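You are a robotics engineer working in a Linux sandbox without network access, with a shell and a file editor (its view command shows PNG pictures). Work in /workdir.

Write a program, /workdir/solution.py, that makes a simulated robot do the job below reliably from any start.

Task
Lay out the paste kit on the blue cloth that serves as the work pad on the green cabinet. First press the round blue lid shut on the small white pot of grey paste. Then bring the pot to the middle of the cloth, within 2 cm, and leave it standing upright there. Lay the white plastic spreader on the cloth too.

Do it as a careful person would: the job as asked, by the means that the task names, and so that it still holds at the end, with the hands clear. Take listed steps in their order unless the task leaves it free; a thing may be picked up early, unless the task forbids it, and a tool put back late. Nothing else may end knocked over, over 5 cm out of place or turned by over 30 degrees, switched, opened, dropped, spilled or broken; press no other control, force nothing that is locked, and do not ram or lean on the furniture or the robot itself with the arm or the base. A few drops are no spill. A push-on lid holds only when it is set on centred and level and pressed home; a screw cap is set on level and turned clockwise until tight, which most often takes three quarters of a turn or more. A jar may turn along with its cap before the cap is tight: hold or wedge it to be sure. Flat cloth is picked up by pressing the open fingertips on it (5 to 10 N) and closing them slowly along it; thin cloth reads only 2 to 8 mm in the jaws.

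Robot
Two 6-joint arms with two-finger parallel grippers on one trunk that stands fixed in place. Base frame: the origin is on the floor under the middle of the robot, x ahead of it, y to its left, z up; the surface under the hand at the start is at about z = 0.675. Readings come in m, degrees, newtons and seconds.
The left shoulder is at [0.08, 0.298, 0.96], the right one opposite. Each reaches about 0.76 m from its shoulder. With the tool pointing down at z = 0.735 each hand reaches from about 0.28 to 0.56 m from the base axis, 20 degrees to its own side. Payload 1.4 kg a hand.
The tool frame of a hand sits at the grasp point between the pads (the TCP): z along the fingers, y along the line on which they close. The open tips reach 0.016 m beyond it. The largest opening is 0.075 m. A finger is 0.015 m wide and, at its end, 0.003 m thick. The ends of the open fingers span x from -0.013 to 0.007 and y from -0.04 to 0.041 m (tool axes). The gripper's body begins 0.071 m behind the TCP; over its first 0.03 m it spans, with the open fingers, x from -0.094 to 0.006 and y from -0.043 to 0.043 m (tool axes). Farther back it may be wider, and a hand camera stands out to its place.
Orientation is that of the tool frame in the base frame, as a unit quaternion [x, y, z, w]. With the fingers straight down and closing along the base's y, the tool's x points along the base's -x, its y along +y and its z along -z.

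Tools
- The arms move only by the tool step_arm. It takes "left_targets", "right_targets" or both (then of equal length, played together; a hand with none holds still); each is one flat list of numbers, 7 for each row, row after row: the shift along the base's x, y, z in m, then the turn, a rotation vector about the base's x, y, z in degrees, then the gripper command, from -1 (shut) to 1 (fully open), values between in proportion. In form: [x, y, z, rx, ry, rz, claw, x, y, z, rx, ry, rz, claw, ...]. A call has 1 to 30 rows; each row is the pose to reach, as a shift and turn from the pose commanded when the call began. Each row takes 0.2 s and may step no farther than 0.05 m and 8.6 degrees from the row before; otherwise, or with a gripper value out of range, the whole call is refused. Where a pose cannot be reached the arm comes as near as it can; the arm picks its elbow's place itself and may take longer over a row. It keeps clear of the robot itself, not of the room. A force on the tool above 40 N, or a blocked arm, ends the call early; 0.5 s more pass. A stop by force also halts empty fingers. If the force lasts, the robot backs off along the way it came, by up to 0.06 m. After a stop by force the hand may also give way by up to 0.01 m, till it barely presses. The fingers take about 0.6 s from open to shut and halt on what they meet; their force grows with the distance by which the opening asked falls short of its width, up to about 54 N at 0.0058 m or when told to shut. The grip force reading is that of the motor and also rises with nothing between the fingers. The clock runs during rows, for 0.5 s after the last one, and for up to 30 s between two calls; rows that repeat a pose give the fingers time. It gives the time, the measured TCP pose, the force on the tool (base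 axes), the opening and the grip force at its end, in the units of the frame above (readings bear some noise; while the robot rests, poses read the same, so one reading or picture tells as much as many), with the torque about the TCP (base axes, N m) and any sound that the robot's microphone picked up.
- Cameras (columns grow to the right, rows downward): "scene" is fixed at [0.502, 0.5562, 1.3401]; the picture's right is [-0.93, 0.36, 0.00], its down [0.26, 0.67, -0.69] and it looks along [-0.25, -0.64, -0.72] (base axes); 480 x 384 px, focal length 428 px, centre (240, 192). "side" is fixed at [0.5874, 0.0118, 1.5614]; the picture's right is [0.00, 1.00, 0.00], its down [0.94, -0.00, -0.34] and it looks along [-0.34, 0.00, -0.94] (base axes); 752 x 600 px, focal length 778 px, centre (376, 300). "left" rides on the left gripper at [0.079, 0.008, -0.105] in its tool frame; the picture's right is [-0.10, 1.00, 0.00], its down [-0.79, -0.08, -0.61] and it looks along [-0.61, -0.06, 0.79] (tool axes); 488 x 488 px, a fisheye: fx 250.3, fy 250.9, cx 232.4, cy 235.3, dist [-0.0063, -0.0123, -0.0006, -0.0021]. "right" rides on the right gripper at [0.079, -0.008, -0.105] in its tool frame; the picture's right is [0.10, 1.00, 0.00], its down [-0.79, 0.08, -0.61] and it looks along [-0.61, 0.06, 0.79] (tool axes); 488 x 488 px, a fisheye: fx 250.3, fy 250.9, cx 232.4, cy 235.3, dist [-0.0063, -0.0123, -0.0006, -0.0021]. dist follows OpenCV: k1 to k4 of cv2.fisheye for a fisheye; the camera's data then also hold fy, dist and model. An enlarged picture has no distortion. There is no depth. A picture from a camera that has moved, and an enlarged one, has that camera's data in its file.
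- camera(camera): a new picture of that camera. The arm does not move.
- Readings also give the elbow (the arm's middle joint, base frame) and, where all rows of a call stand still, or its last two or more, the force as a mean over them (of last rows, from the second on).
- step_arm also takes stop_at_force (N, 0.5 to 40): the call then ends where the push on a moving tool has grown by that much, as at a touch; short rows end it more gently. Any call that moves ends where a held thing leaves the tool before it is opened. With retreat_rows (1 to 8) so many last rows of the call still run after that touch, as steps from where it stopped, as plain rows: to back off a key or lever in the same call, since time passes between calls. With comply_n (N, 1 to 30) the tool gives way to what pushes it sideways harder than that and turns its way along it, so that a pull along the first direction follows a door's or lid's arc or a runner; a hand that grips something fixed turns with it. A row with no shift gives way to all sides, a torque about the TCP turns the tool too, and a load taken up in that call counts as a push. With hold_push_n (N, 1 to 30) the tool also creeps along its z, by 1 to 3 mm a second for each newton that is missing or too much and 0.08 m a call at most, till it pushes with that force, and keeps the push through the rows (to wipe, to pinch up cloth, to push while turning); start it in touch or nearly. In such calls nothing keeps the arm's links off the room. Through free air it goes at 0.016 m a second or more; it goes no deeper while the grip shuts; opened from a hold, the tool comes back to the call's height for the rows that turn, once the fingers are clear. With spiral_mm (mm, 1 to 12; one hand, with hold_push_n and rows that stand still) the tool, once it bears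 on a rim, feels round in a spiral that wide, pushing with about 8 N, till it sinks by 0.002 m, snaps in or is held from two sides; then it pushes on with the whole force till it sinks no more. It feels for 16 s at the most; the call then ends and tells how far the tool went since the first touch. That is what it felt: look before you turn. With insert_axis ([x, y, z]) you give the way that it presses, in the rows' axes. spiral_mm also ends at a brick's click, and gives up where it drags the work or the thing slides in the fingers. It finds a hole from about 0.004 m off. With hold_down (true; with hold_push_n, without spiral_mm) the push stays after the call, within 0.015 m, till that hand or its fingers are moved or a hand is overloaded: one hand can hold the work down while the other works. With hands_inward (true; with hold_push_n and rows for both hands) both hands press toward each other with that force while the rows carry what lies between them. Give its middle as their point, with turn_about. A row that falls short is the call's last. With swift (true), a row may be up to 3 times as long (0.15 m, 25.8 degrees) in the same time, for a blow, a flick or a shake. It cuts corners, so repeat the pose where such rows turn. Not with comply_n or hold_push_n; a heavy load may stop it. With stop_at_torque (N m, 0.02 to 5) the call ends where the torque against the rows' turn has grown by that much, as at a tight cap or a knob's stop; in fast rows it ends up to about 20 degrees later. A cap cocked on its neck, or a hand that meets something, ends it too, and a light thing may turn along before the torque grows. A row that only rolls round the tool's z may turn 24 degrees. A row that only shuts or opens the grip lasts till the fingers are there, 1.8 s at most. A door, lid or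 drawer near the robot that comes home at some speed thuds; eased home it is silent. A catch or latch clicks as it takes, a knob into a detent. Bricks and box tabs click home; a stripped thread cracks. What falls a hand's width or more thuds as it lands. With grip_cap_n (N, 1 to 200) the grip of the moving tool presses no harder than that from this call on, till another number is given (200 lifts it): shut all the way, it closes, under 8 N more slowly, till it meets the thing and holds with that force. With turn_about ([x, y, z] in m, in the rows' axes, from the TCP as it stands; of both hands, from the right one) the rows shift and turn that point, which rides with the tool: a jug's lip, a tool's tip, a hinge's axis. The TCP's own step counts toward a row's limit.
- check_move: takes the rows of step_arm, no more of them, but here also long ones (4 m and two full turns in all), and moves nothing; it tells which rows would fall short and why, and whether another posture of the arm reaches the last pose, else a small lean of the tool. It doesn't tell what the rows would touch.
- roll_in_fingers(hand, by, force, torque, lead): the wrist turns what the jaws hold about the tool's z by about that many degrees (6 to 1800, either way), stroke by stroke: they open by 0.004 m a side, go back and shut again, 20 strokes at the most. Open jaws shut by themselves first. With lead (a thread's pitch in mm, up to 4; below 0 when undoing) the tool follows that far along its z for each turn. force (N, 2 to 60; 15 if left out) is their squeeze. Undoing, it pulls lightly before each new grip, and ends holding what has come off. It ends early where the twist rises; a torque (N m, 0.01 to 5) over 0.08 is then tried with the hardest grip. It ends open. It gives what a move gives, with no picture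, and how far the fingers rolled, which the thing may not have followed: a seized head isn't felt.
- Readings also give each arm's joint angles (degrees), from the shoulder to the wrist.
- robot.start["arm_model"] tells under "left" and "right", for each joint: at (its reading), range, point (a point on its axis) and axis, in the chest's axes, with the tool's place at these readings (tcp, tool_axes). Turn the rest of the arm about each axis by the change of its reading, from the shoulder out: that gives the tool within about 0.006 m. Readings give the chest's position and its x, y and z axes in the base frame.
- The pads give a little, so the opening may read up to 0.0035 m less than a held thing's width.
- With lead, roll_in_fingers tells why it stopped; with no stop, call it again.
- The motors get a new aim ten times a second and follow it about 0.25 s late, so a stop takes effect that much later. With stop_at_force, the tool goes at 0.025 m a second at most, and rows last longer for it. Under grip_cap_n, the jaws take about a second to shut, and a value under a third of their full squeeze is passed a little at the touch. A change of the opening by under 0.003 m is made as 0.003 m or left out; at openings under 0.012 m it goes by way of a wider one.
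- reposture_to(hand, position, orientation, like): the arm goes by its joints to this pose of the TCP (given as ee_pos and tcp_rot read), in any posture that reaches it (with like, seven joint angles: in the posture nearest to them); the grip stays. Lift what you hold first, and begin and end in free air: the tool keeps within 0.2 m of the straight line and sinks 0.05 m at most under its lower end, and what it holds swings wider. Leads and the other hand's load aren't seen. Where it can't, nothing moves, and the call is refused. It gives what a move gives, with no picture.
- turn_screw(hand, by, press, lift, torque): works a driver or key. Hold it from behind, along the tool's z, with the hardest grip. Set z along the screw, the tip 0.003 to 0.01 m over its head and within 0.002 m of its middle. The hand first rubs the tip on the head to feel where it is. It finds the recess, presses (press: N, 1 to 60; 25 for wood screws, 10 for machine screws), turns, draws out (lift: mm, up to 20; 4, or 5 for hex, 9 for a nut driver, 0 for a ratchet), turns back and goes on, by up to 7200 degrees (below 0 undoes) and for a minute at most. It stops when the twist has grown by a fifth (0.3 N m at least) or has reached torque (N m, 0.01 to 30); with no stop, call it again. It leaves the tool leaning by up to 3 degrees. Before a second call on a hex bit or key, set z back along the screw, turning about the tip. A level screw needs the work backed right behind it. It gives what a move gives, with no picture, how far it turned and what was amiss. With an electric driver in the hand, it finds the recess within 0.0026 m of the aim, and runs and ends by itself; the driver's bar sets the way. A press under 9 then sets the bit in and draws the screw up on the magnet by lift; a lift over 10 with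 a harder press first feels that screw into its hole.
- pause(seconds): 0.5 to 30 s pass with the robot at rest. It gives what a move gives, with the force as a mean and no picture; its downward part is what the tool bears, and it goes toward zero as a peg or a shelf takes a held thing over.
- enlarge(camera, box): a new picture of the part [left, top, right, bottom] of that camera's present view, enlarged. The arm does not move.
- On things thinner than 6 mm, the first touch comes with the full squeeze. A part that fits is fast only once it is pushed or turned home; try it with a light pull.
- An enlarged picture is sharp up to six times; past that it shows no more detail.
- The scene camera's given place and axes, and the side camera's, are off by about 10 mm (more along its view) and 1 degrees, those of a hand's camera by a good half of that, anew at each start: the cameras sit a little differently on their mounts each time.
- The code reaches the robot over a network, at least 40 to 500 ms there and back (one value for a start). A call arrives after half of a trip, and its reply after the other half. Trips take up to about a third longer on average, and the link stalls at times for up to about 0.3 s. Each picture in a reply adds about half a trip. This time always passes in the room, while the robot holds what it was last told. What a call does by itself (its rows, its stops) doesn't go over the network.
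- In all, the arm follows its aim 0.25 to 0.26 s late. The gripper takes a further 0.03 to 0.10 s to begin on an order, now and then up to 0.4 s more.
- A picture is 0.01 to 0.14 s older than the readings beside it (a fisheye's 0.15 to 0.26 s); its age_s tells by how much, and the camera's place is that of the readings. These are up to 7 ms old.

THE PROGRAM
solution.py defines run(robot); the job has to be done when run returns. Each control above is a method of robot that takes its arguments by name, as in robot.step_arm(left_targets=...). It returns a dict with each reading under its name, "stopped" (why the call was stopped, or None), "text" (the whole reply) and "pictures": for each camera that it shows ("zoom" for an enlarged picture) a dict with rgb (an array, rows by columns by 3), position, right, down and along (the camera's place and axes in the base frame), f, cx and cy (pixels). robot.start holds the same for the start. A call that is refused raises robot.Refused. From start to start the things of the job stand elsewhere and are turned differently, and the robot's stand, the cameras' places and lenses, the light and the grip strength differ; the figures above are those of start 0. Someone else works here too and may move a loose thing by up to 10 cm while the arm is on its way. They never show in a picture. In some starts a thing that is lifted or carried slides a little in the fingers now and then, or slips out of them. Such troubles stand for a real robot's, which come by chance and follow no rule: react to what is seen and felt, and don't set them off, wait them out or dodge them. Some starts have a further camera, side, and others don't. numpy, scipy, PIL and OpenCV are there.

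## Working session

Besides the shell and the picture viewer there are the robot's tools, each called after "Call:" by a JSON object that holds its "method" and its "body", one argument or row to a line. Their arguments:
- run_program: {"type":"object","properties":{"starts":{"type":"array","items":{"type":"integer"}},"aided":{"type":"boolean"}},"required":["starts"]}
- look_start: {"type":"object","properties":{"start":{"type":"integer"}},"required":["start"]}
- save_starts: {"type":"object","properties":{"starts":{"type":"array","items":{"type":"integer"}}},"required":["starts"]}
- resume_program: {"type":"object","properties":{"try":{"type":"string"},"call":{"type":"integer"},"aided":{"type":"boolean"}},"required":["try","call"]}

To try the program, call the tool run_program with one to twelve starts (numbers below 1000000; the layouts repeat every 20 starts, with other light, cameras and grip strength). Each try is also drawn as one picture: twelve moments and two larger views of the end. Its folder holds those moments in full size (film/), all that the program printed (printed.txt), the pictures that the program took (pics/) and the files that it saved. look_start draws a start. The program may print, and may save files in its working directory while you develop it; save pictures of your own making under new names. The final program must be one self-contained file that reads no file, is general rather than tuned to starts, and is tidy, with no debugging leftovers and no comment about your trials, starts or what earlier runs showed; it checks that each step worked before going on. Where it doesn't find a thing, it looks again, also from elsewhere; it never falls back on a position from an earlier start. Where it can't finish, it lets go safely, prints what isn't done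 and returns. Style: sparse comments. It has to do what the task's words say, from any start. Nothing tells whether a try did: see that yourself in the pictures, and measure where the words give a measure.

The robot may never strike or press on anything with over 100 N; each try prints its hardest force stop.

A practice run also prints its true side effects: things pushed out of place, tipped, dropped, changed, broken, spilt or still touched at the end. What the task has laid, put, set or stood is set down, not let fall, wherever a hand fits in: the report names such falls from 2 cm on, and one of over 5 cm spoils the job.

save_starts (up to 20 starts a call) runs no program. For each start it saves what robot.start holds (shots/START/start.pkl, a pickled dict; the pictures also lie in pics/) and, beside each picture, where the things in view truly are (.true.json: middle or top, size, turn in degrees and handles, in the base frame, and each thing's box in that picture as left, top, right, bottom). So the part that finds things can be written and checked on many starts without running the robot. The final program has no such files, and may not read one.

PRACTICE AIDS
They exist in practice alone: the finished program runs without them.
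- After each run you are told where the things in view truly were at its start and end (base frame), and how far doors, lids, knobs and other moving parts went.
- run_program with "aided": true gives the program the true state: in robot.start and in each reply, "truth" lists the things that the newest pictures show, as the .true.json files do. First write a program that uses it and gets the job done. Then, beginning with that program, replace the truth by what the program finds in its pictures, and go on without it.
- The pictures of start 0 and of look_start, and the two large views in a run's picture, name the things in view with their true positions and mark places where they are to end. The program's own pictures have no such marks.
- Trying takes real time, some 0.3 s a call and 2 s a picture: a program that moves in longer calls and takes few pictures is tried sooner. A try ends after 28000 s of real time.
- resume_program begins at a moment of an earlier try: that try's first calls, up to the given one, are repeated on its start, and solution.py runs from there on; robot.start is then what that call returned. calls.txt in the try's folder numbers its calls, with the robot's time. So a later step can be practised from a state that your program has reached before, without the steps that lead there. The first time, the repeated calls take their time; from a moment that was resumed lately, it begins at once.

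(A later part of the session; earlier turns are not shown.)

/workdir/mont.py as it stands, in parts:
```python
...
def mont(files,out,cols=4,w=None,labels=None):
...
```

Call:
{"method": "run_program", "body": {
  "starts": [50500,61621,72742,83863,94984,105105,216226,327347,438468,549589]
}}

```text
start 50500: the program ran to its end; ended at 124 s after 75 calls; force stops 0; side effects: none; picture: runs/025_start50500/film.png
truly, at the start (base frame, m): thermal paste pot middle [0.523, 0.227, 0.685], turned 37.0 degrees; microfibre cloth middle [0.451, -0.061, 0.678], its own corners [[0.286, 0.108, 0.678], [0.283, -0.215, 0.679], [0.606, -0.223, 0.678], [0.608, 0.1, 0.68]], 100% lying open; plastic paste spreader middle [0.35, 0.161, 0.678], turned 68.0 degrees; paste pot lid middle [0.44, 0.17, 0.68], turned -90.0 degrees; laptop processor middle [0.676, -0.092, 0.761], turned -90.0 degrees; copper heat sink middle [0.635, 0.241, 0.68], turned -90.0 degrees; top second small parts cabinet drawer middle [0.715, -0.092, 0.923], slid to 0.0 (shut 0.0, open 0.125); second second small parts cabinet drawer middle [0.715, -0.092, 0.85], slid to 0.0 (shut 0.0, open 0.125); top third small parts cabinet drawer middle [0.715, -0.189, 0.923], slid to 0.0 (shut 0.0, open 0.125); second third small parts cabinet drawer middle [0.715, -0.189, 0.85], slid to 0.0 (shut 0.0, open 0.125); wireless card middle [0.681, 0.005, 0.761], turned -90.0 degrees; third second small parts cabinet drawer middle [0.715, -0.092, 0.777], slid to 0.0 (shut 0.0, open 0.125); top left small parts cabinet drawer middle [0.715, 0.005, 0.923], slid to 0.0 (shut 0.0, open 0.125); second left small parts cabinet drawer middle [0.715, 0.005, 0.85], slid to 0.0 (shut 0.0, open 0.125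); laptop processor middle [0.716, -0.092, 0.761], turned -90.0 degrees; third third small parts cabinet drawer middle [0.715, -0.189, 0.777], slid to 0.0 (shut 0.0, open 0.125)
truly, at the end (base frame, m): thermal paste pot middle [0.45, -0.069, 0.69], turned 5.0 degrees; microfibre cloth middle [0.451, -0.061, 0.678], its own corners [[0.287, 0.109, 0.678], [0.283, -0.215, 0.679], [0.606, -0.223, 0.678], [0.607, 0.1, 0.68]], 100% lying open; plastic paste spreader middle [0.482, 0.009, 0.683], turned 145.0 degrees; paste pot lid middle [0.45, -0.069, 0.698], turned -114.0 degrees; top right small parts cabinet drawer middle [0.715, -0.286, 0.923], slid to 0.0 (shut 0.0, open 0.125); second right small parts cabinet drawer middle [0.715, -0.286, 0.85], slid to 0.0 (shut 0.0, open 0.125); copper heat sink middle [0.635, 0.241, 0.68], turned -90.0 degrees; top third small parts cabinet drawer middle [0.715, -0.189, 0.923], slid to 0.0 (shut 0.0, open 0.125); second third small parts cabinet drawer middle [0.715, -0.189, 0.85], slid to 0.0 (shut 0.0, open 0.125); third right small parts cabinet drawer middle [0.715, -0.286, 0.777], slid to 0.0 (shut 0.0, open 0.125); third third small parts cabinet drawer middle [0.715, -0.189, 0.777], slid to 0.0 (shut 0.0, open 0.125)
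truly, parts that move: top second small parts cabinet drawer slides from 0 (shut) to 125 (open) mm: 0 at the start, 0 to 0 on the way, 0 at the end; second second small parts cabinet drawer slides from 0 (shut) to 125 (open) mm: 0 at the start, 0 to 0 on the way, 0 at the end; top third small parts cabinet drawer slides from 0 (shut) to 125 (open) mm: 0 at the start, 0 to 0 on the way, 0 at the end; second third small parts cabinet drawer slides from 0 (shut) to 125 (open) mm: 0 at the start, 0 to 0 on the way, 0 at the end; third second small parts cabinet drawer slides from 0 (shut) to 125 (open) mm: 0 at the start, 0 to 0 on the way, 0 at the end; top left small parts cabinet drawer slides from 0 (shut) to 125 (open) mm: 0 at the start, 0 to 0 on the way, 0 at the end; second left small parts cabinet drawer slides from 0 (shut) to 125 (open) mm: 0 at the start, 0 to 0 on the way, 0 at the end; third third small parts cabinet drawer slides from 0 (shut) to 125 (open) mm: 0 at the start, 0 to 0 on the way, 0 at the end
Done.

start 61621: the program ran to its end; ended at 129 s after 71 calls; force stops 0; side effects: none; picture: runs/025_start61621/film.png
truly, at the start (base frame, m): thermal paste pot middle [0.553, 0.172, 0.685], turned 99.0 degrees; microfibre cloth middle [0.501, -0.111, 0.678], its own corners [[0.336, 0.058, 0.678], [0.333, -0.265, 0.679], [0.656, -0.273, 0.678], [0.658, 0.05, 0.68]], 100% lying open; plastic paste spreader middle [0.362, 0.146, 0.678], turned -38.0 degrees; paste pot lid middle [0.49, 0.12, 0.68], turned -90.0 degrees; laptop processor middle [0.726, -0.142, 0.761], turned -90.0 degrees; top second small parts cabinet drawer middle [0.765, -0.142, 0.923], slid to 0.0 (shut 0.0, open 0.125); second second small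 parts cabinet drawer middle [0.765, -0.142, 0.85], slid to 0.0 (shut 0.0, open 0.125); wireless card middle [0.73, -0.045, 0.761], turned -90.0 degrees; top third small parts cabinet drawer middle [0.765, -0.239, 0.923], slid to 0.0 (shut 0.0, open 0.125); second third small parts cabinet drawer middle [0.765, -0.239, 0.85], slid to 0.0 (shut 0.0, open 0.125); top left small parts cabinet drawer middle [0.765, -0.045, 0.923], slid to 0.0 (shut 0.0, open 0.125); second left small parts cabinet drawer middle [0.765, -0.045, 0.85], slid to 0.0 (shut 0.0, open 0.125); third second small parts cabinet drawer middle [0.765, -0.142, 0.777], slid to 0.0 (shut 0.0, open 0.125); copper heat sink middle [0.685, 0.191, 0.68], turned -90.0 degrees; third third small parts cabinet drawer middle [0.765, -0.239, 0.777], slid to 0.0 (shut 0.0, open 0.125); third left small parts cabinet drawer middle [0.765, -0.045, 0.777], slid to 0.0 (shut 0.0, open 0.125)
truly, at the end (base frame, m): thermal paste pot middle [0.506, -0.108, 0.69], turned 69.0 degrees; microfibre cloth middle [0.5, -0.111, 0.678], its own corners [[0.335, 0.056, 0.678], [0.334, -0.264, 0.679], [0.655, -0.274, 0.678], [0.658, 0.049, 0.68]], 100% lying open; plastic paste spreader middle [0.418, -0.125, 0.683], turned -50.0 degrees; paste pot lid middle [0.506, -0.108, 0.698], turned -111.0 degrees; top right small parts cabinet drawer middle [0.765, -0.336, 0.923], slid to 0.0 (shut 0.0, open 0.125)
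truly, parts that move: top second small parts cabinet drawer slides from 0 (shut) to 125 (open) mm: 0 at the start, 0 to 0 on the way, 0 at the end; second second small parts cabinet drawer slides from 0 (shut) to 125 (open) mm: 0 at the start, 0 to 0 on the way, 0 at the end; top third small parts cabinet drawer slides from 0 (shut) to 125 (open) mm: 0 at the start, 0 to 0 on the way, 0 at the end; second third small parts cabinet drawer slides from 0 (shut) to 125 (open) mm: 0 at the start, 0 to 0 on the way, 0 at the end; top left small parts cabinet drawer slides from 0 (shut) to 125 (open) mm: 0 at the start, 0 to 0 on the way, 0 at the end; second left small parts cabinet drawer slides from 0 (shut) to 125 (open) mm: 0 at the start, 0 to 0 on the way, 0 at the end; third second small parts cabinet drawer slides from 0 (shut) to 125 (open) mm: 0 at the start, 0 to 0 on the way, 0 at the end; third third small parts cabinet drawer slides from 0 (shut) to 125 (open) mm: 0 at the start, 0 to 0 on the way, 0 at the end
Done.

start 72742: the program ran to its end; ended at 142 s after 67 calls; force stops 0; side effects: none; picture: runs/025_start72742/film.png
truly, at the start (base frame, m): thermal paste pot middle [0.478, 0.239, 0.685], turned -167.0 degrees; microfibre cloth middle [0.451, -0.061, 0.678], its own corners [[0.286, 0.108, 0.678], [0.283, -0.215, 0.679], [0.606, -0.223, 0.678], [0.608, 0.1, 0.68]], 100% lying open; plastic paste spreader middle [0.312, 0.257, 0.678], turned -127.0 degrees; paste pot lid middle [0.44, 0.17, 0.68], turned -90.0 degrees; wireless card middle [0.681, 0.005, 0.761], turned -90.0 degrees; second second small parts cabinet drawer middle [0.715, -0.092, 0.85], slid to 0.0 (shut 0.0, open 0.125); top second small parts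 cabinet drawer middle [0.715, -0.092, 0.923], slid to 0.0 (shut 0.0, open 0.125); second left small parts cabinet drawer middle [0.715, 0.005, 0.85], slid to 0.0 (shut 0.0, open 0.125); top left small parts cabinet drawer middle [0.715, 0.005, 0.923], slid to 0.0 (shut 0.0, open 0.125); third second small parts cabinet drawer middle [0.715, -0.092, 0.777], slid to 0.0 (shut 0.0, open 0.125); third left small parts cabinet drawer middle [0.715, 0.005, 0.777], slid to 0.0 (shut 0.0, open 0.125); second third small parts cabinet drawer middle [0.715, -0.189, 0.85], slid to 0.0 (shut 0.0, open 0.125); top third small parts cabinet drawer middle [0.715, -0.189, 0.923], slid to 0.0 (shut 0.0, open 0.125); wireless card middle [0.717, 0.005, 0.761], turned -90.0 degrees; third third small parts cabinet drawer middle [0.715, -0.189, 0.777], slid to 0.0 (shut 0.0, open 0.125); bottom second small parts cabinet drawer middle [0.715, -0.092, 0.704], slid to 0.0 (shut 0.0, open 0.125)
truly, at the end (base frame, m): thermal paste pot middle [0.453, -0.064, 0.69], turned 157.0 degrees; microfibre cloth middle [0.451, -0.061, 0.678], its own corners [[0.286, 0.109, 0.678], [0.283, -0.215, 0.679], [0.606, -0.223, 0.678], [0.608, 0.1, 0.68]], 100% lying open; plastic paste spreader middle [0.496, 0.01, 0.683], turned 146.0 degrees; paste pot lid middle [0.453, -0.064, 0.698], turned -114.0 degrees; top right small parts cabinet drawer middle [0.715, -0.286, 0.923], slid to 0.0 (shut 0.0, open 0.125); second right small parts cabinet drawer middle [0.715, -0.286, 0.85], slid to 0.0 (shut 0.0, open 0.125); copper heat sink middle [0.635, 0.241, 0.68], turned -90.0 degrees; top third small parts cabinet drawer middle [0.715, -0.189, 0.923], slid to 0.0 (shut 0.0, open 0.125); second third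 small parts cabinet drawer middle [0.715, -0.189, 0.85], slid to 0.0 (shut 0.0, open 0.125); third right small parts cabinet drawer middle [0.715, -0.286, 0.777], slid to 0.0 (shut 0.0, open 0.125); third third small parts cabinet drawer middle [0.715, -0.189, 0.777], slid to 0.0 (shut 0.0, open 0.125)
truly, parts that move: second second small parts cabinet drawer slides from 0 (shut) to 125 (open) mm: 0 at the start, 0 to 0 on the way, 0 at the end; top second small parts cabinet drawer slides from 0 (shut) to 125 (open) mm: 0 at the start, 0 to 0 on the way, 0 at the end; second left small parts cabinet drawer slides from 0 (shut) to 125 (open) mm: 0 at the start, 0 to 0 on the way, 0 at the end; top left small parts cabinet drawer slides from 0 (shut) to 125 (open) mm: 0 at the start, 0 to 0 on the way, 0 at the end; third second small parts cabinet drawer slides from 0 (shut) to 125 (open) mm: 0 at the start, 0 to 0 on the way, 0 at the end; third left small parts cabinet drawer slides from 0 (shut) to 125 (open) mm: 0 at the start, 0 to 0 on the way, 0 at the end; second third small parts cabinet drawer slides from 0 (shut) to 125 (open) mm: 0 at the start, 0 to 0 on the way, 0 at the end; top third small parts cabinet drawer slides from 0 (shut) to 125 (open) mm: 0 at the start, 0 to 0 on the way, 0 at the end
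Done.

start 83863: the program ran to its end; ended at 102 s after 68 calls; force stops 0; side effects: none; picture: runs/025_start83863/film.png
truly, at the start (base frame, m): thermal paste pot middle [0.534, 0.258, 0.685], turned -52.0 degrees; microfibre cloth middle [0.451, -0.061, 0.678], its own corners [[0.286, 0.108, 0.678], [0.283, -0.215, 0.679], [0.606, -0.223, 0.678], [0.608, 0.1, 0.68]], 100% lying open; plastic paste spreader middle [0.353, 0.166, 0.678], turned 101.0 degrees; paste pot lid middle [0.44, 0.17, 0.68], turned -90.0 degrees; copper heat sink middle [0.635, 0.241, 0.68], turned -90.0 degrees; laptop processor middle [0.677, -0.091, 0.761], turned -90.0 degrees; top second small parts cabinet drawer middle [0.715, -0.091, 0.923], slid to 0.0 (shut 0.0, open 0.125); charge button middle [0.715, 0.195, 0.707], slid to -0.0 (shut 0.0, open 0.002); top left small parts cabinet drawer middle [0.715, 0.006, 0.923], slid to 0.0 (shut 0.0, open 0.125); wireless card middle [0.681, 0.006, 0.761], turned -90.0 degrees; second second small parts cabinet drawer middle [0.715, -0.091, 0.85], slid to 0.0 (shut 0.0, open 0.125); second left small parts cabinet drawer middle [0.715, 0.006, 0.85], slid to 0.0 (shut 0.0, open 0.125); top third small parts cabinet drawer middle [0.715, -0.188, 0.923], slid to 0.0 (shut 0.0, open 0.125); third second small parts cabinet drawer middle [0.715, -0.091, 0.777], slid to 0.0 (shut 0.0, open 0.125); second third small parts cabinet drawer middle [0.715, -0.188, 0.85], slid to 0.0 (shut 0.0, open 0.125); third left small parts cabinet drawer middle [0.715, 0.006, 0.777], slid to 0.0 (shut 0.0, open 0.125)
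truly, at the end (base frame, m): thermal paste pot middle [0.452, -0.061, 0.69], turned -88.0 degrees; microfibre cloth middle [0.451, -0.061, 0.678], its own corners [[0.288, 0.109, 0.678], [0.283, -0.214, 0.679], [0.606, -0.223, 0.678], [0.608, 0.1, 0.68]], 100% lying open; plastic paste spreader middle [0.497, 0.01, 0.683], turned 150.0 degrees; paste pot lid middle [0.452, -0.061, 0.698], turned -113.0 degrees; top right small parts cabinet drawer middle [0.715, -0.285, 0.923], slid to 0.0 (shut 0.0, open 0.125); second right small parts cabinet drawer middle [0.715, -0.285, 0.85], slid to 0.0 (shut 0.0, open 0.125); copper heat sink middle [0.635, 0.241, 0.68], turned -90.0 degrees; top third small parts cabinet drawer middle [0.715, -0.188, 0.923], slid to 0.0 (shut 0.0, open 0.125); second third small parts cabinet drawer middle [0.715, -0.188, 0.85], slid to 0.0 (shut 0.0, open 0.125); third right small parts cabinet drawer middle [0.715, -0.285, 0.777], slid to 0.0 (shut 0.0, open 0.125); third third small parts cabinet drawer middle [0.715, -0.188, 0.777], slid to 0.0 (shut 0.0, open 0.125)
truly, parts that move: top second small parts cabinet drawer slides from 0 (shut) to 125 (open) mm: 0 at the start, 0 to 0 on the way, 0 at the end; charge button slides from 0 (shut) to 2 (open) mm: -0 at the start, -0 to -0 on the way, -0 at the end; top left small parts cabinet drawer slides from 0 (shut) to 125 (open) mm: 0 at the start, 0 to 0 on the way, 0 at the end; second second small parts cabinet drawer slides from 0 (shut) to 125 (open) mm: 0 at the start, 0 to 0 on the way, 0 at the end; second left small parts cabinet drawer slides from 0 (shut) to 125 (open) mm: 0 at the start, 0 to 0 on the way, 0 at the end; top third small parts cabinet drawer slides from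 0 (shut) to 125 (open) mm: 0 at the start, 0 to 0 on the way, 0 at the end; third second small parts cabinet drawer slides from 0 (shut) to 125 (open) mm: 0 at the start, 0 to 0 on the way, 0 at the end; second third small parts cabinet drawer slides from 0 (shut) to 125 (open) mm: 0 at the start, 0 to 0 on the way, 0 at the end
Done.

start 94984: the program ran to its end; ended at 158 s after 99 calls; force stops 0; side effects: none; picture: runs/025_start94984/film.png
truly, at the start (base frame, m): thermal paste pot middle [0.611, 0.115, 0.685], turned 58.0 degrees; microfibre cloth middle [0.551, -0.161, 0.678], its own corners [[0.386, 0.008, 0.678], [0.383, -0.315, 0.679], [0.706, -0.323, 0.678], [0.708, 0.0, 0.68]], 100% lying open; plastic paste spreader middle [0.402, 0.115, 0.678], turned -101.0 degrees; paste pot lid middle [0.54, 0.07, 0.68], turned -90.0 degrees; top second small parts cabinet drawer middle [0.815, -0.192, 0.923], slid to 0.0 (shut 0.0, open 0.125); top left small parts cabinet drawer middle [0.815, -0.095, 0.923], slid to 0.0 (shut 0.0, open 0.125); wireless card middle [0.78, -0.095, 0.761], turned -90.0 degrees
truly, at the end (base frame, m): thermal paste pot middle [0.551, -0.157, 0.69], turned 32.0 degrees; microfibre cloth middle [0.55, -0.161, 0.678], its own corners [[0.386, 0.008, 0.678], [0.383, -0.315, 0.679], [0.706, -0.323, 0.678], [0.708, 0.0, 0.68]], 100% lying open; plastic paste spreader middle [0.47, -0.052, 0.683], turned -39.0 degrees; paste pot lid middle [0.551, -0.157, 0.698], turned -112.0 degrees
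truly, parts that move: top second small parts cabinet drawer slides from 0 (shut) to 125 (open) mm: 0 at the start, 0 to 0 on the way, 0 at the end; top left small parts cabinet drawer slides from 0 (shut) to 125 (open) mm: 0 at the start, 0 to 0 on the way, 0 at the end; charge button slides from 0 (shut) to 2 (open) mm: -0 at the start, -0 to -0 on the way, -0 at the end; third left small parts cabinet drawer slides from 0 (shut) to 125 (open) mm: 0 at the start, 0 to 0 on the way, 0 at the end; bottom left small parts cabinet drawer slides from 0 (shut) to 125 (open) mm: 0 at the start, 0 to 0 on the way, 0 at the end; second left small parts cabinet drawer slides from 0 (shut) to 125 (open) mm: 0 at the start, 0 to 0 on the way, 0 at the end; green cabinet left door turns from 0 (shut) to 100 (open) degrees: 0 at the start, 0 to 0 on the way, 0 at the end; bottom second small parts cabinet drawer slides from 0 (shut) to 125 (open) mm: 0 at the start, 0 to 0 on the way, 0 at the end
Done.

start 105105: the program ran to its end; ended at 121 s after 72 calls; force stops 0; side effects: none; picture: runs/025_start105105/film.png
truly, at the start (base frame, m): thermal paste pot middle [0.521, 0.257, 0.685], turned -67.0 degrees; microfibre cloth middle [0.451, -0.061, 0.678], its own corners [[0.286, 0.108, 0.678], [0.283, -0.215, 0.679], [0.606, -0.223, 0.678], [0.608, 0.1, 0.68]], 100% lying open; plastic paste spreader middle [0.352, 0.262, 0.678], turned -123.0 degrees; paste pot lid middle [0.44, 0.17, 0.68], turned -90.0 degrees; top second small parts cabinet drawer middle [0.715, -0.091, 0.923], slid to 0.0 (shut 0.0, open 0.125); top left small parts cabinet drawer middle [0.715, 0.006, 0.923], slid to 0.0 (shut 0.0, open 0.125); laptop processor middle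 [0.677, -0.091, 0.761], turned -90.0 degrees; copper heat sink middle [0.635, 0.241, 0.68], turned -90.0 degrees; second second small parts cabinet drawer middle [0.715, -0.091, 0.85], slid to 0.0 (shut 0.0, open 0.125); top third small parts cabinet drawer middle [0.715, -0.188, 0.923], slid to 0.0 (shut 0.0, open 0.125); second left small parts cabinet drawer middle [0.715, 0.006, 0.85], slid to 0.0 (shut 0.0, open 0.125); wireless card middle [0.681, 0.006, 0.761], turned -90.0 degrees; second third small parts cabinet drawer middle [0.715, -0.188, 0.85], slid to 0.0 (shut 0.0, open 0.125); third second small parts cabinet drawer middle [0.715, -0.091, 0.777], slid to 0.0 (shut 0.0, open 0.125); third left small parts cabinet drawer middle [0.715, 0.006, 0.777], slid to 0.0 (shut 0.0, open 0.125); laptop processor middle [0.716, -0.091, 0.761], turned -90.0 degrees
truly, at the end (base frame, m): thermal paste pot middle [0.454, -0.059, 0.69], turned -106.0 degrees; microfibre cloth middle [0.451, -0.061, 0.678], its own corners [[0.286, 0.109, 0.678], [0.283, -0.215, 0.679], [0.606, -0.223, 0.678], [0.608, 0.1, 0.68]], 100% lying open; plastic paste spreader middle [0.496, 0.009, 0.683], turned 146.0 degrees; paste pot lid middle [0.454, -0.059, 0.698], turned -114.0 degrees; top right small parts cabinet drawer middle [0.715, -0.285, 0.923], slid to 0.0 (shut 0.0, open 0.125); second right small parts cabinet drawer middle [0.715, -0.285, 0.85], slid to 0.0 (shut 0.0, open 0.125); copper heat sink middle [0.635, 0.241, 0.68], turned -90.0 degrees; top third small parts cabinet drawer middle [0.715, -0.188, 0.923], slid to 0.0 (shut 0.0, open 0.125); second third small parts cabinet drawer middle [0.715, -0.188, 0.85], slid to 0.0 (shut 0.0, open 0.125); third right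 small parts cabinet drawer middle [0.715, -0.285, 0.777], slid to 0.0 (shut 0.0, open 0.125); third third small parts cabinet drawer middle [0.715, -0.188, 0.777], slid to 0.0 (shut 0.0, open 0.125)
truly, parts that move: top second small parts cabinet drawer slides from 0 (shut) to 125 (open) mm: 0 at the start, 0 to 0 on the way, 0 at the end; top left small parts cabinet drawer slides from 0 (shut) to 125 (open) mm: 0 at the start, 0 to 0 on the way, 0 at the end; second second small parts cabinet drawer slides from 0 (shut) to 125 (open) mm: 0 at the start, 0 to 0 on the way, 0 at the end; top third small parts cabinet drawer slides from 0 (shut) to 125 (open) mm: 0 at the start, 0 to 0 on the way, 0 at the end; second left small parts cabinet drawer slides from 0 (shut) to 125 (open) mm: 0 at the start, 0 to 0 on the way, 0 at the end; second third small parts cabinet drawer slides from 0 (shut) to 125 (open) mm: 0 at the start, 0 to 0 on the way, 0 at the end; third second small parts cabinet drawer slides from 0 (shut) to 125 (open) mm: 0 at the start, 0 to 0 on the way, 0 at the end; third left small parts cabinet drawer slides from 0 (shut) to 125 (open) mm: 0 at the start, 0 to 0 on the way, 0 at the end
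Done.

start 216226: the program ran to its end; ended at 268 s after 218 calls; force stops 0; side effects: none; picture: runs/025_start216226/film.png
truly, at the start (base frame, m): thermal paste pot middle [0.62, 0.179, 0.685], turned -65.0 degrees; microfibre cloth middle [0.551, -0.111, 0.678], its own corners [[0.386, 0.058, 0.678], [0.383, -0.265, 0.679], [0.706, -0.273, 0.678], [0.708, 0.05, 0.68]], 100% lying open; plastic paste spreader middle [0.418, 0.17, 0.678], turned -101.0 degrees; paste pot lid middle [0.54, 0.12, 0.68], turned -90.0 degrees; laptop processor middle [0.776, -0.142, 0.761], turned -90.0 degrees; copper heat sink middle [0.735, 0.191, 0.68], turned -90.0 degrees; top second small parts cabinet drawer middle [0.815, -0.142, 0.923], slid to 0.0 (shut 0.0, open 0.125)
truly, at the end (base frame, m): thermal paste pot middle [0.55, -0.097, 0.69], turned -93.0 degrees; microfibre cloth middle [0.551, -0.111, 0.678], its own corners [[0.386, 0.058, 0.678], [0.383, -0.265, 0.679], [0.706, -0.273, 0.678], [0.708, 0.05, 0.68]], 100% lying open; plastic paste spreader middle [0.418, 0.17, 0.678], turned -101.0 degrees; paste pot lid middle [0.55, -0.097, 0.698], turned -109.0 degrees
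truly, parts that move: top second small parts cabinet drawer slides from 0 (shut) to 125 (open) mm: 0 at the start, 0 to 0 on the way, 0 at the end; charge button slides from 0 (shut) to 2 (open) mm: -0 at the start, -0 to -0 on the way, -0 at the end; bottom left small parts cabinet drawer slides from 0 (shut) to 125 (open) mm: 0 at the start, 0 to 0 on the way, 0 at the end; third left small parts cabinet drawer slides from 0 (shut) to 125 (open) mm: 0 at the start, 0 to 0 on the way, 0 at the end; second left small parts cabinet drawer slides from 0 (shut) to 125 (open) mm: 0 at the start, 0 to 0 on the way, 0 at the end; top left small parts cabinet drawer slides from 0 (shut) to 125 (open) mm: 0 at the start, 0 to 0 on the way, 0 at the end; bottom second small parts cabinet drawer slides from 0 (shut) to 125 (open) mm: 0 at the start, 0 to 0 on the way, 0 at the end; third second small parts cabinet drawer slides from 0 (shut) to 125 (open) mm: 0 at the start, 0 to 0 on the way, 0 at the end
Trouble: the hand did not get to the shut pot
Trouble: the hand did not get to the shut pot
Trouble: the hand did not get to the shut pot
Trouble: the hand did not get to the shut pot
Trouble: the hand did not get to the shut pot
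Trouble: the hand did not get to the shut pot
Trouble: the hand did not get to the shut pot
Not done: stand the pot on the middle of the cloth; lay the spreader on the cloth; check the pot's place

start 327347: the program ran to its end; ended at 110 s after 74 calls; force stops 0; side effects: none; picture: runs/025_start327347/film.png
truly, at the start (base frame, m): thermal paste pot middle [0.519, 0.174, 0.685], turned -110.0 degrees; microfibre cloth middle [0.451, -0.111, 0.678], its own corners [[0.286, 0.058, 0.678], [0.283, -0.265, 0.679], [0.606, -0.273, 0.678], [0.608, 0.05, 0.68]], 100% lying open; plastic paste spreader middle [0.314, 0.151, 0.678], turned -152.0 degrees; paste pot lid middle [0.44, 0.12, 0.68], turned -90.0 degrees; top left small parts cabinet drawer middle [0.715, -0.045, 0.923], slid to 0.0 (shut 0.0, open 0.125); top second small parts cabinet drawer middle [0.715, -0.142, 0.923], slid to 0.0 (shut 0.0, open 0.125); second left small parts cabinet drawer middle [0.715, -0.045, 0.85], slid to 0.0 (shut 0.0, open 0.125); laptop processor middle [0.676, -0.142, 0.761], turned -90.0 degrees; second second small parts cabinet drawer middle [0.715, -0.142, 0.85], slid to 0.0 (shut 0.0, open 0.125); wireless card middle [0.68, -0.045, 0.761], turned -90.0 degrees; top third small parts cabinet drawer middle [0.715, -0.239, 0.923], slid to 0.0 (shut 0.0, open 0.125); third left small parts cabinet drawer middle [0.715, -0.045, 0.777], slid to 0.0 (shut 0.0, open 0.125); second third small parts cabinet drawer middle [0.715, -0.239, 0.85], slid to 0.0 (shut 0.0, open 0.125); third second small parts cabinet drawer middle [0.715, -0.142, 0.777], slid to 0.0 (shut 0.0, open 0.125); wireless card middle [0.716, -0.045, 0.761], turned -90.0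 degrees; laptop processor middle [0.716, -0.142, 0.761], turned -90.0 degrees
truly, at the end (base frame, m): thermal paste pot middle [0.455, -0.112, 0.69], turned -141.0 degrees; microfibre cloth middle [0.451, -0.111, 0.678], its own corners [[0.286, 0.058, 0.678], [0.283, -0.265, 0.679], [0.606, -0.273, 0.678], [0.608, 0.05, 0.68]], 100% lying open; plastic paste spreader middle [0.502, -0.041, 0.683], turned 141.0 degrees; paste pot lid middle [0.455, -0.112, 0.698], turned -111.0 degrees; top right small parts cabinet drawer middle [0.715, -0.336, 0.923], slid to 0.0 (shut 0.0, open 0.125); second right small parts cabinet drawer middle [0.715, -0.336, 0.85], slid to 0.0 (shut 0.0, open 0.125); top third small parts cabinet drawer middle [0.715, -0.239, 0.923], slid to 0.0 (shut 0.0, open 0.125); second third small parts cabinet drawer middle [0.715, -0.239, 0.85], slid to 0.0 (shut 0.0, open 0.125); third right small parts cabinet drawer middle [0.715, -0.336, 0.777], slid to 0.0 (shut 0.0, open 0.125); copper heat sink middle [0.635, 0.191, 0.68], turned -90.0 degrees; third third small parts cabinet drawer middle [0.715, -0.239, 0.777], slid to 0.0 (shut 0.0, open 0.125); top second small parts cabinet drawer middle [0.715, -0.142, 0.923], slid to 0.0 (shut 0.0, open 0.125); second second small parts cabinet drawer middle [0.715, -0.142, 0.85], slid to 0.0 (shut 0.0, open 0.125)
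truly, parts that move: top left small parts cabinet drawer slides from 0 (shut) to 125 (open) mm: 0 at the start, 0 to 0 on the way, 0 at the end; top second small parts cabinet drawer slides from 0 (shut) to 125 (open) mm: 0 at the start, 0 to 0 on the way, 0 at the end; second left small parts cabinet drawer slides from 0 (shut) to 125 (open) mm: 0 at the start, 0 to 0 on the way, 0 at the end; second second small parts cabinet drawer slides from 0 (shut) to 125 (open) mm: 0 at the start, 0 to 0 on the way, 0 at the end; top third small parts cabinet drawer slides from 0 (shut) to 125 (open) mm: 0 at the start, 0 to 0 on the way, 0 at the end; third left small parts cabinet drawer slides from 0 (shut) to 125 (open) mm: 0 at the start, 0 to 0 on the way, 0 at the end; second third small parts cabinet drawer slides from 0 (shut) to 125 (open) mm: 0 at the start, 0 to 0 on the way, 0 at the end; third second small parts cabinet drawer slides from 0 (shut) to 125 (open) mm: 0 at the start, 0 to 0 on the way, 0 at the end
Done.

start 438468: the program ran to its end; ended at 138 s after 74 calls; force stops 0; side effects: none; picture: runs/025_start438468/film.png
truly, at the start (base frame, m): thermal paste pot middle [0.479, 0.209, 0.685], turned 46.0 degrees; microfibre cloth middle [0.451, -0.111, 0.678], its own corners [[0.286, 0.058, 0.678], [0.283, -0.265, 0.679], [0.606, -0.273, 0.678], [0.608, 0.05, 0.68]], 100% lying open; plastic paste spreader middle [0.348, 0.164, 0.678], turned 78.0 degrees; paste pot lid middle [0.44, 0.12, 0.68], turned -90.0 degrees; copper heat sink middle [0.635, 0.191, 0.68], turned -90.0 degrees; charge button middle [0.715, 0.145, 0.707], slid to -0.0 (shut 0.0, open 0.002); wireless card middle [0.68, -0.045, 0.761],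 turned -90.0 degrees; laptop processor middle [0.676, -0.142, 0.761], turned -90.0 degrees; top left small parts cabinet drawer middle [0.715, -0.045, 0.923], slid to 0.0 (shut 0.0, open 0.125); second left small parts cabinet drawer middle [0.715, -0.045, 0.85], slid to 0.0 (shut 0.0, open 0.125); top second small parts cabinet drawer middle [0.715, -0.142, 0.923], slid to 0.0 (shut 0.0, open 0.125); second second small parts cabinet drawer middle [0.715, -0.142, 0.85], slid to 0.0 (shut 0.0, open 0.125); battery charger middle [0.747, 0.225, 0.69], turned -90.0 degrees; third left small parts cabinet drawer middle [0.715, -0.045, 0.777], slid to 0.0 (shut 0.0, open 0.125); third second small parts cabinet drawer middle [0.715, -0.142, 0.777], slid to 0.0 (shut 0.0, open 0.125); wireless card middle [0.716, -0.045, 0.761], turned -90.0 degrees
truly, at the end (base frame, m): thermal paste pot middle [0.455, -0.108, 0.69], turned 9.0 degrees; microfibre cloth middle [0.45, -0.111, 0.678], its own corners [[0.286, 0.058, 0.678], [0.283, -0.265, 0.679], [0.606, -0.273, 0.678], [0.607, 0.049, 0.68]], 100% lying open; plastic paste spreader middle [0.503, -0.043, 0.683], turned 142.0 degrees; paste pot lid middle [0.455, -0.108, 0.698], turned -111.0 degrees; top right small parts cabinet drawer middle [0.715, -0.336, 0.923], slid to 0.0 (shut 0.0, open 0.125); second right small parts cabinet drawer middle [0.715, -0.336, 0.85], slid to 0.0 (shut 0.0, open 0.125); top third small parts cabinet drawer middle [0.715, -0.239, 0.923], slid to 0.0 (shut 0.0, open 0.125); second third small parts cabinet drawer middle [0.715, -0.239, 0.85], slid to 0.0 (shut 0.0, open 0.125); third right small parts cabinet drawer middle [0.715, -0.336, 0.777], slid to 0.0 (shut 0.0, open 0.125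); copper heat sink middle [0.635, 0.191, 0.68], turned -90.0 degrees; third third small parts cabinet drawer middle [0.715, -0.239, 0.777], slid to 0.0 (shut 0.0, open 0.125); top second small parts cabinet drawer middle [0.715, -0.142, 0.923], slid to 0.0 (shut 0.0, open 0.125); laptop processor middle [0.676, -0.142, 0.761], turned -90.0 degrees; second second small parts cabinet drawer middle [0.715, -0.142, 0.85], slid to 0.0 (shut 0.0, open 0.125)
truly, parts that move: charge button slides from 0 (shut) to 2 (open) mm: -0 at the start, -0 to -0 on the way, -0 at the end; top left small parts cabinet drawer slides from 0 (shut) to 125 (open) mm: 0 at the start, 0 to 0 on the way, 0 at the end; second left small parts cabinet drawer slides from 0 (shut) to 125 (open) mm: 0 at the start, 0 to 0 on the way, 0 at the end; top second small parts cabinet drawer slides from 0 (shut) to 125 (open) mm: 0 at the start, 0 to 0 on the way, 0 at the end; second second small parts cabinet drawer slides from 0 (shut) to 125 (open) mm: 0 at the start, 0 to 0 on the way, 0 at the end; third left small parts cabinet drawer slides from 0 (shut) to 125 (open) mm: 0 at the start, 0 to 0 on the way, 0 at the end; third second small parts cabinet drawer slides from 0 (shut) to 125 (open) mm: 0 at the start, 0 to 0 on the way, 0 at the end; top third small parts cabinet drawer slides from 0 (shut) to 125 (open) mm: 0 at the start, 0 to 0 on the way, 0 at the end
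Done.

start 549589: the program ran to its end; ended at 148 s after 78 calls; force stops 0; side effects: none; picture: runs/025_start549589/film.png
truly, at the start (base frame, m): thermal paste pot middle [0.528, 0.214, 0.685], turned -169.0 degrees; microfibre cloth middle [0.451, -0.061, 0.678], its own corners [[0.286, 0.108, 0.678], [0.283, -0.215, 0.679], [0.606, -0.223, 0.678], [0.608, 0.1, 0.68]], 100% lying open; plastic paste spreader middle [0.411, 0.263, 0.678], turned 62.0 degrees; paste pot lid middle [0.44, 0.17, 0.68], turned -90.0 degrees; copper heat sink middle [0.635, 0.241, 0.68], turned -90.0 degrees; charge button middle [0.715, 0.195, 0.707], slid to -0.0 (shut 0.0, open 0.002); battery charger middle [0.747, 0.275, 0.69], turned -90.0 degrees; top second small parts cabinet drawer middle [0.715, -0.091, 0.923], slid to 0.0 (shut 0.0, open 0.125); top left small parts cabinet drawer middle [0.715, 0.006, 0.923], slid to 0.0 (shut 0.0, open 0.125); laptop processor middle [0.677, -0.091, 0.761], turned -90.0 degrees; second second small parts cabinet drawer middle [0.715, -0.091, 0.85], slid to 0.0 (shut 0.0, open 0.125); wireless card middle [0.681, 0.006, 0.761], turned -90.0 degrees; top third small parts cabinet drawer middle [0.715, -0.188, 0.923], slid to 0.0 (shut 0.0, open 0.125); second left small parts cabinet drawer middle [0.715, 0.006, 0.85], slid to 0.0 (shut 0.0, open 0.125); second third small parts cabinet drawer middle [0.715, -0.188, 0.85], slid to 0.0 (shut 0.0, open 0.125); third left small parts cabinet drawer middle [0.715, 0.006, 0.777], slid to 0.0 (shut 0.0, open 0.125)
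truly, at the end (base frame, m): thermal paste pot middle [0.453, -0.061, 0.69], turned 157.0 degrees; microfibre cloth middle [0.451, -0.061, 0.678], its own corners [[0.286, 0.109, 0.678], [0.283, -0.215, 0.679], [0.606, -0.223, 0.678], [0.607, 0.1, 0.68]], 100% lying open; plastic paste spreader middle [0.479, 0.025, 0.683], turned -33.0 degrees; paste pot lid middle [0.453, -0.061, 0.698], turned -115.0 degrees; top right small parts cabinet drawer middle [0.715, -0.285, 0.923], slid to 0.0 (shut 0.0, open 0.125); second right small parts cabinet drawer middle [0.715, -0.285, 0.85], slid to 0.0 (shut 0.0, open 0.125); copper heat sink middle [0.635, 0.241, 0.68], turned -90.0 degrees; top third small parts cabinet drawer middle [0.715, -0.188, 0.923], slid to 0.0 (shut 0.0, open 0.125); third right small parts cabinet drawer middle [0.715, -0.285, 0.777], slid to 0.0 (shut 0.0, open 0.125); second third small parts cabinet drawer middle [0.715, -0.188, 0.85], slid to 0.0 (shut 0.0, open 0.125); third third small parts cabinet drawer middle [0.715, -0.188, 0.777], slid to 0.0 (shut 0.0, open 0.125)
truly, parts that move: charge button slides from 0 (shut) to 2 (open) mm: -0 at the start, -0 to -0 on the way, -0 at the end; top second small parts cabinet drawer slides from 0 (shut) to 125 (open) mm: 0 at the start, 0 to 0 on the way, 0 at the end; top left small parts cabinet drawer slides from 0 (shut) to 125 (open) mm: 0 at the start, 0 to 0 on the way, 0 at the end; second second small parts cabinet drawer slides from 0 (shut) to 125 (open) mm: 0 at the start, 0 to 0 on the way, 0 at the end; top third small parts cabinet drawer slides from 0 (shut) to 125 (open) mm: 0 at the start, 0 to 0 on the way, 0 at the end; second left small parts cabinet drawer slides from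 0 (shut) to 125 (open) mm: 0 at the start, 0 to 0 on the way, 0 at the end; second third small parts cabinet drawer slides from 0 (shut) to 125 (open) mm: 0 at the start, 0 to 0 on the way, 0 at the end; third left small parts cabinet drawer slides from 0 (shut) to 125 (open) mm: 0 at the start, 0 to 0 on the way, 0 at the end
Done.
```

View /workdir/runs/025_start216226/film.png

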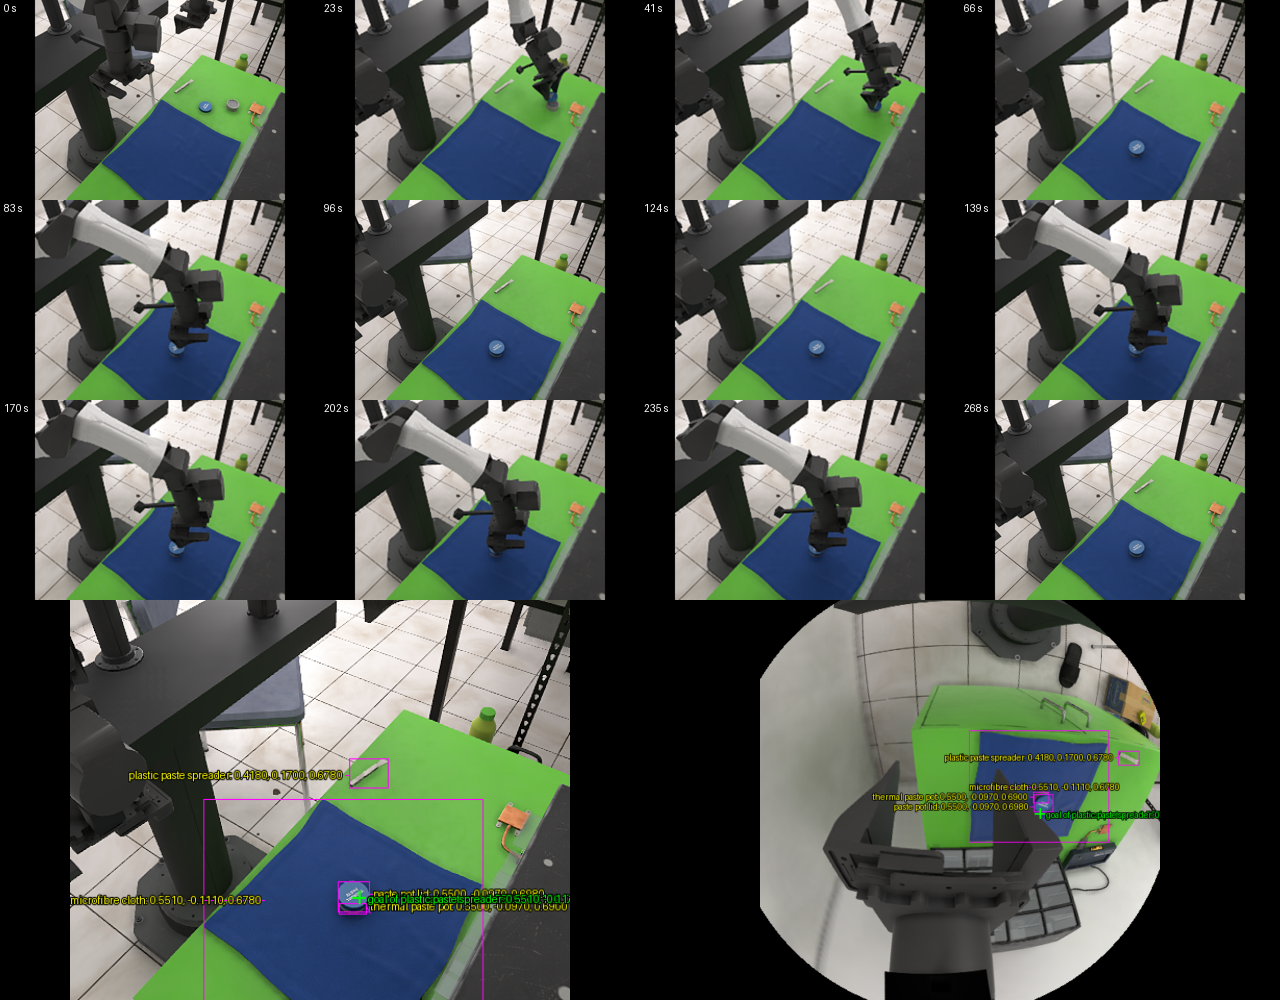

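```bash
cd /workdir && md5sum solution.py && ls runs/025_start216226 && ls runs/025_start216226/pics | grep png | tr '\n' ' ' && echo && cut -c1-170 runs/025_start216226/calls.txt | sed -n 30,100p; cat src/z_dev.py; cat rep.py
```

```text
28252f55f1c3db2f4ce40dd177b14abb  solution.py
calls.txt
film
film.png
pics
printed.txt
solution.py
000_left.png 000_right.png 000_scene.png 000_side.png 003_side.png 004_scene.png 005_side.png 008_zoom.png 011_zoom.png 014_zoom.png 019_zoom.png 021_zoom.png 028_zoom.png 034_zoom.png 037_zoom.png 047_zoom.png 050_side.png 051_scene.png 053_zoom.png 056_zoom.png 058_zoom.png 060_zoom.png 063_zoom.png 065_zoom.png 067_zoom.png 069_zoom.png 072_zoom.png 074_zoom.png 081_side.png 082_scene.png 084_zoom.png 087_zoom.png 089_zoom.png 091_zoom.png 093_zoom.png 096_zoom.png 098_zoom.png 100_zoom.png 103_zoom.png 105_zoom.png 110_side.png 111_scene.png 113_zoom.png 115_zoom.png 118_zoom.png 120_zoom.png 122_zoom.png 124_zoom.png 126_zoom.png 129_zoom.png 131_zoom.png 133_zoom.png 139_side.png 140_scene.png 142_zoom.png 144_zoom.png 146_zoom.png 149_zoom.png 151_zoom.png 153_zoom.png 155_zoom.png 158_zoom.png 160_zoom.png 162_zoom.png 167_side.png 168_scene.png 170_zoom.png 172_zoom.png 174_zoom.png 176_zoom.png 179_zoom.png 181_zoom.png 183_zoom.png 185_zoom.png 187_zoom.png 190_zoom.png 195_side.png 196_scene.png 198_zoom.png 200_zoom.png 202_zoom.png 204_zoom.png 207_zoom.png 209_zoom.png 211_zoom.png 213_zoom.png 215_zoom.png 217_zoom.png 222_side.png 223_scene.png 225_zoom.png 227_zoom.png 229_zoom.png 231_zoom.png 233_zoom.png 236_zoom.png 238_zoom.png 240_zoom.png 242_zoom.png 244_zoom.png 
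30 49.4 s enlarge
31 50.9 s step_arm
32 52.1 s step_arm
33 53.6 s step_arm
34 54.9 s step_arm
35 56.3 s step_arm
36 57.8 s step_arm
37 60.2 s step_arm
38 60.4 s enlarge
39 66.1 s step_arm
40 66.3 s camera
41 66.8 s camera
42 71.1 s step_arm
43 71.3 s enlarge
44 72.9 s step_arm
45 73.1 s enlarge
46 74.5 s step_arm
47 74.8 s enlarge
48 76.2 s step_arm
49 76.5 s enlarge
50 78.1 s step_arm
51 78.3 s enlarge
52 79.8 s step_arm
53 80.0 s enlarge
54 81.4 s step_arm
55 81.6 s enlarge
56 83.1 s step_arm
57 83.3 s enlarge
58 85.0 s step_arm
59 85.2 s enlarge
60 86.7 s step_arm
61 86.9 s enlarge
62 88.5 s step_arm
63 89.8 s step_arm
64 91.1 s step_arm
65 95.2 s step_arm
66 95.4 s camera
67 95.9 s camera
68 100.2 s step_arm
69 100.4 s enlarge
70 102.0 s step_arm
71 102.3 s enlarge
72 103.8 s step_arm
73 104.0 s enlarge
74 105.5 s step_arm
75 105.7 s enlarge
76 107.4 s step_arm
77 107.6 s enlarge
78 109.2 s step_arm
79 109.4 s enlarge
80 110.9 s step_arm
81 111.1 s enlarge
82 112.6 s step_arm
83 112.8 s enlarge
84 114.5 s step_arm
85 114.7 s enlarge
86 116.2 s step_arm
87 116.4 s enlarge
88 118.1 s step_arm
89 119.5 s step_arm
90 123.6 s step_arm
91 123.8 s camera
92 124.2 s camera
93 128.5 s step_arm
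94 128.7 s enlarge
95 130.3 s step_arm
96 130.5 s enlarge
97 131.9 s step_arm
98 132.2 s enlarge
99 133.6 s step_arm
100 133.8 s enlarge


import pickle
PLANS = {}
FAR = {}
CAST = {24: (1.14, 1, 0.88), 26: (0.87, 1, 1.13), 33: (1.14, 1, 0.88), 22: (0.87, 1, 1.13), 39: (1.15, 1, 1.0)}
class Dev:
    NAMES = {"lid": "paste pot lid", "pot": "thermal paste pot", "shut pot": "thermal paste pot", "spreader": "plastic paste spreader", "cloth": "microfibre cloth"}
    def __init__(self): self.truth = {}; self.log = []; self.t = 0
    def take(self, r):
        for t in (r.get("truth") or []): self.truth[t["name"]] = t
        self.t = r.get("time_s", self.t)
    def true(self, name):
        t = self.truth.get(self.NAMES[name])
        if t is None: return np.full(3, np.nan)
        return np.array(t["centre"]) - UP * (t["size"][2] / 2 if "size" in t else 0)
    def cameras(self, names): return names
    plan = None
    def choose(self, job):
        import os
        self.job = job
        self.note("cwd", os.getcwd())
        self.plan = list(PLANS.get(int(os.getcwd().split('start')[-1]), []))
        self.note("PLAN", self.plan)
    def inject(self, k):
        import inspect
        if not self.plan: return k
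        what, where, nth, share = self.plan
        callers = [f.function for f in inspect.stack()]
        key = [x for x in k if x.endswith('_targets')][0]
        arm = self.job.arms[key.startswith('right')]
        if arm.load != what or where not in callers: return k
        self.plan[2] -= 1
        if nth > 0: return k
        self.plan = None
        rows = np.array(k[key]).reshape(-1, 7)
        i = min(int(len(rows) * share), len(rows) - 1)
        rows = np.vstack([rows, np.tile(rows[-1], (8, 1))])[:30]
        rows[i:i + 3, 6] = min(1, 2 * (arm.width + 0.012) / OPENING - 1)
        self.note("INJECT", what, where, i, len(rows))
        return {**k, key: [float(v) for v in rows.ravel()]}
    def gap(self):
        l, p = self.truth.get("paste pot lid"), self.truth.get("thermal paste pot")
        if not l or not p: return ""
        return f"| true lid-pot {np.round((self.true('lid') - self.true('pot')) * 1000).astype(int)} tilt {l['tilt']} {p['tilt']} pot {p['centre']}"
    def note(self, *a):
        def f(x):
            if isinstance(x, np.ndarray): return np.array2string(x, precision=1 if np.nanmax(np.abs(np.r_[x.ravel(), 0])) > 0.95 else 3, suppress_small=True)
            if isinstance(x, float): return f"{x:.3g}"
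            return str(x)
        with open("notes.txt", "a") as o: print(f"[{len(self.log) - 1} {self.t}]", *map(f, a), file=o)
dev = Dev()
class Proxy:
    def __init__(self, robot):
        self.robot, self.start, self.Refused = robot, self.tint(robot.start), robot.Refused
        dev.take(robot.start); dev.log.append(("start", {}, robot.start))
    def tint(self, r):
        import os
        cast = CAST.get(int(os.getcwd().split('start')[-1]))
        if cast:
            for p in (r.get("pictures") or {}).values(): p["rgb"] = np.clip(np.asarray(p["rgb"]) * np.array(cast), 0, 255).astype(np.uint8)
        return r
    def __getattr__(self, name):
        def call(**k):
            if name == 'step_arm': k = dev.inject(k)
            r = self.tint(getattr(self.robot, name)(**k)); dev.take(r); dev.log.append((name, k, r))
            h = [l for l in r["text"].splitlines() if "heard" in l]
            if h or r["stopped"]: dev.note("   !!", h, r["stopped"])
            return r
        return call
real_run = run
def run(robot):
    try: real_run(Proxy(robot))
    finally: pickle.dump(dev.log, open("log.pkl", "wb"))

first_shut = Job.shut_pot
def shut_pot(self):
    import os
    far = FAR.pop(int(os.getcwd().split('start')[-1]), None)
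    if far:
        self.survey("lid"); self.places["pot"] = self.search("pot"); arm = self.arms[0]
        goal = np.array([*far, TABLE])
        self.pick_round(arm, "lid"); self.let_go()
        self.pick_round(arm, "pot", goal, most_pitch=47, force=20)
        self.put_down(arm, self.holding_at(arm, arm.on_table(goal)), OPENING)
        dev.note("MOVED FAR", dev.true("pot"), arm.distance(dev.true("pot")))
        self.park()
    first_shut(self)
Job.shut_pot = shut_pot
"""helpers to replay logged pictures"""
import pickle,sys,glob
from solution import *
np.set_printoptions(precision=3,suppress=True,linewidth=200)
def load(run): return pickle.load(open(f'/workdir/runs/{run}/log.pkl','rb'))
def pics(log): return [(i,n,list(r['pictures'].values())[0]) for i,(n,k,r) in enumerate(log) if i and r.get('pictures')]
def show(items,cols=4,w=300):
    from mont import mont
    mont([np.ascontiguousarray(np.asarray(p['rgb'])[...,::-1]) for _,p in items],'/workdir/v/m.png',cols,w,[l for l,_ in items])
def arm_at(log,i,side,mount=None):
    class R: pass
    r=R();r.start=log[0][2];a=Arm(r,side)
    for n,k,rep in log[:i]:
        if side+'_ee_pos' in rep: a.take_in(rep)
    r.enlarge=r.camera=lambda **k: log[i][2]
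    if mount is not None: a.mount=np.array(mount)
    return a
def tipmarks(a,view):
    im=view.rgb.copy();gap=a.pose.axes[:,1]*(a.width+0.003)
    for s in (1,-1):
        t=a.tip+s*gap/2;ray=sight_fingertip(view,t,a.pose.axes[:,2])
        cv2.circle(im,tuple(int(x) for x in view.project(t)),2,(255,255,0),-1)
        if ray is not None: cv2.circle(im,tuple(int(x) for x in view.project(view.pos+ray*.1)),2,(255,0,0),-1)
    return {'rgb':im.clip(0,255).astype(np.uint8)}
dev.note=lambda *a:None
```

```bash
cd /workdir && cat mont.py && python3 - <<'E'
import cv2,glob
from mont import mont
d='runs/025_start216226/pics/'
names=['000_right','053_zoom','056_zoom','058_zoom','060_zoom','063_zoom','084_zoom','047_zoom']
mont([cv2.imread(d+n+'.png') for n in names],'v/m.png',4,380,names)
E
cat runs/025_start216226/pics/056_zoom.json
```

```text
import cv2,numpy as np,sys
def mont(files,out,cols=4,w=None,labels=None):
    ims=[cv2.imread(f) if isinstance(f,str) else f for f in files]
    if w: ims=[cv2.resize(i,(w,int(i.shape[0]*w/i.shape[1])),interpolation=cv2.INTER_AREA if w<i.shape[1] else cv2.INTER_CUBIC) for i in ims]
    H=max(i.shape[0] for i in ims);W=max(i.shape[1] for i in ims)
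    rows=(len(ims)+cols-1)//cols
    M=np.zeros((rows*H,cols*W,3),np.uint8)
    for k,i in enumerate(ims):
        r,c=divmod(k,cols);M[r*H:r*H+i.shape[0],c*W:c*W+i.shape[1]]=i
        cv2.putText(M,str(labels[k] if labels else k),(c*W+3,r*H+16),0,0.55,(0,255,255),2)
    cv2.imwrite(out,M)
if __name__=='__main__':
    mont(sys.argv[4:],sys.argv[1],int(sys.argv[2]),int(sys.argv[3]) or None,[f.split('/')[-1][:-4] for f in sys.argv[4:]])
{"position": [0.4685, -0.138, 0.8363], "right": [-0.4698, 0.8826, -0.0186], "down": [0.5315, 0.2997, 0.7922], "along": [0.7048, 0.3622, -0.6099], "f": 463.4, "cx": 247.7, "cy": 369.4, "age_s": 0.181}
```

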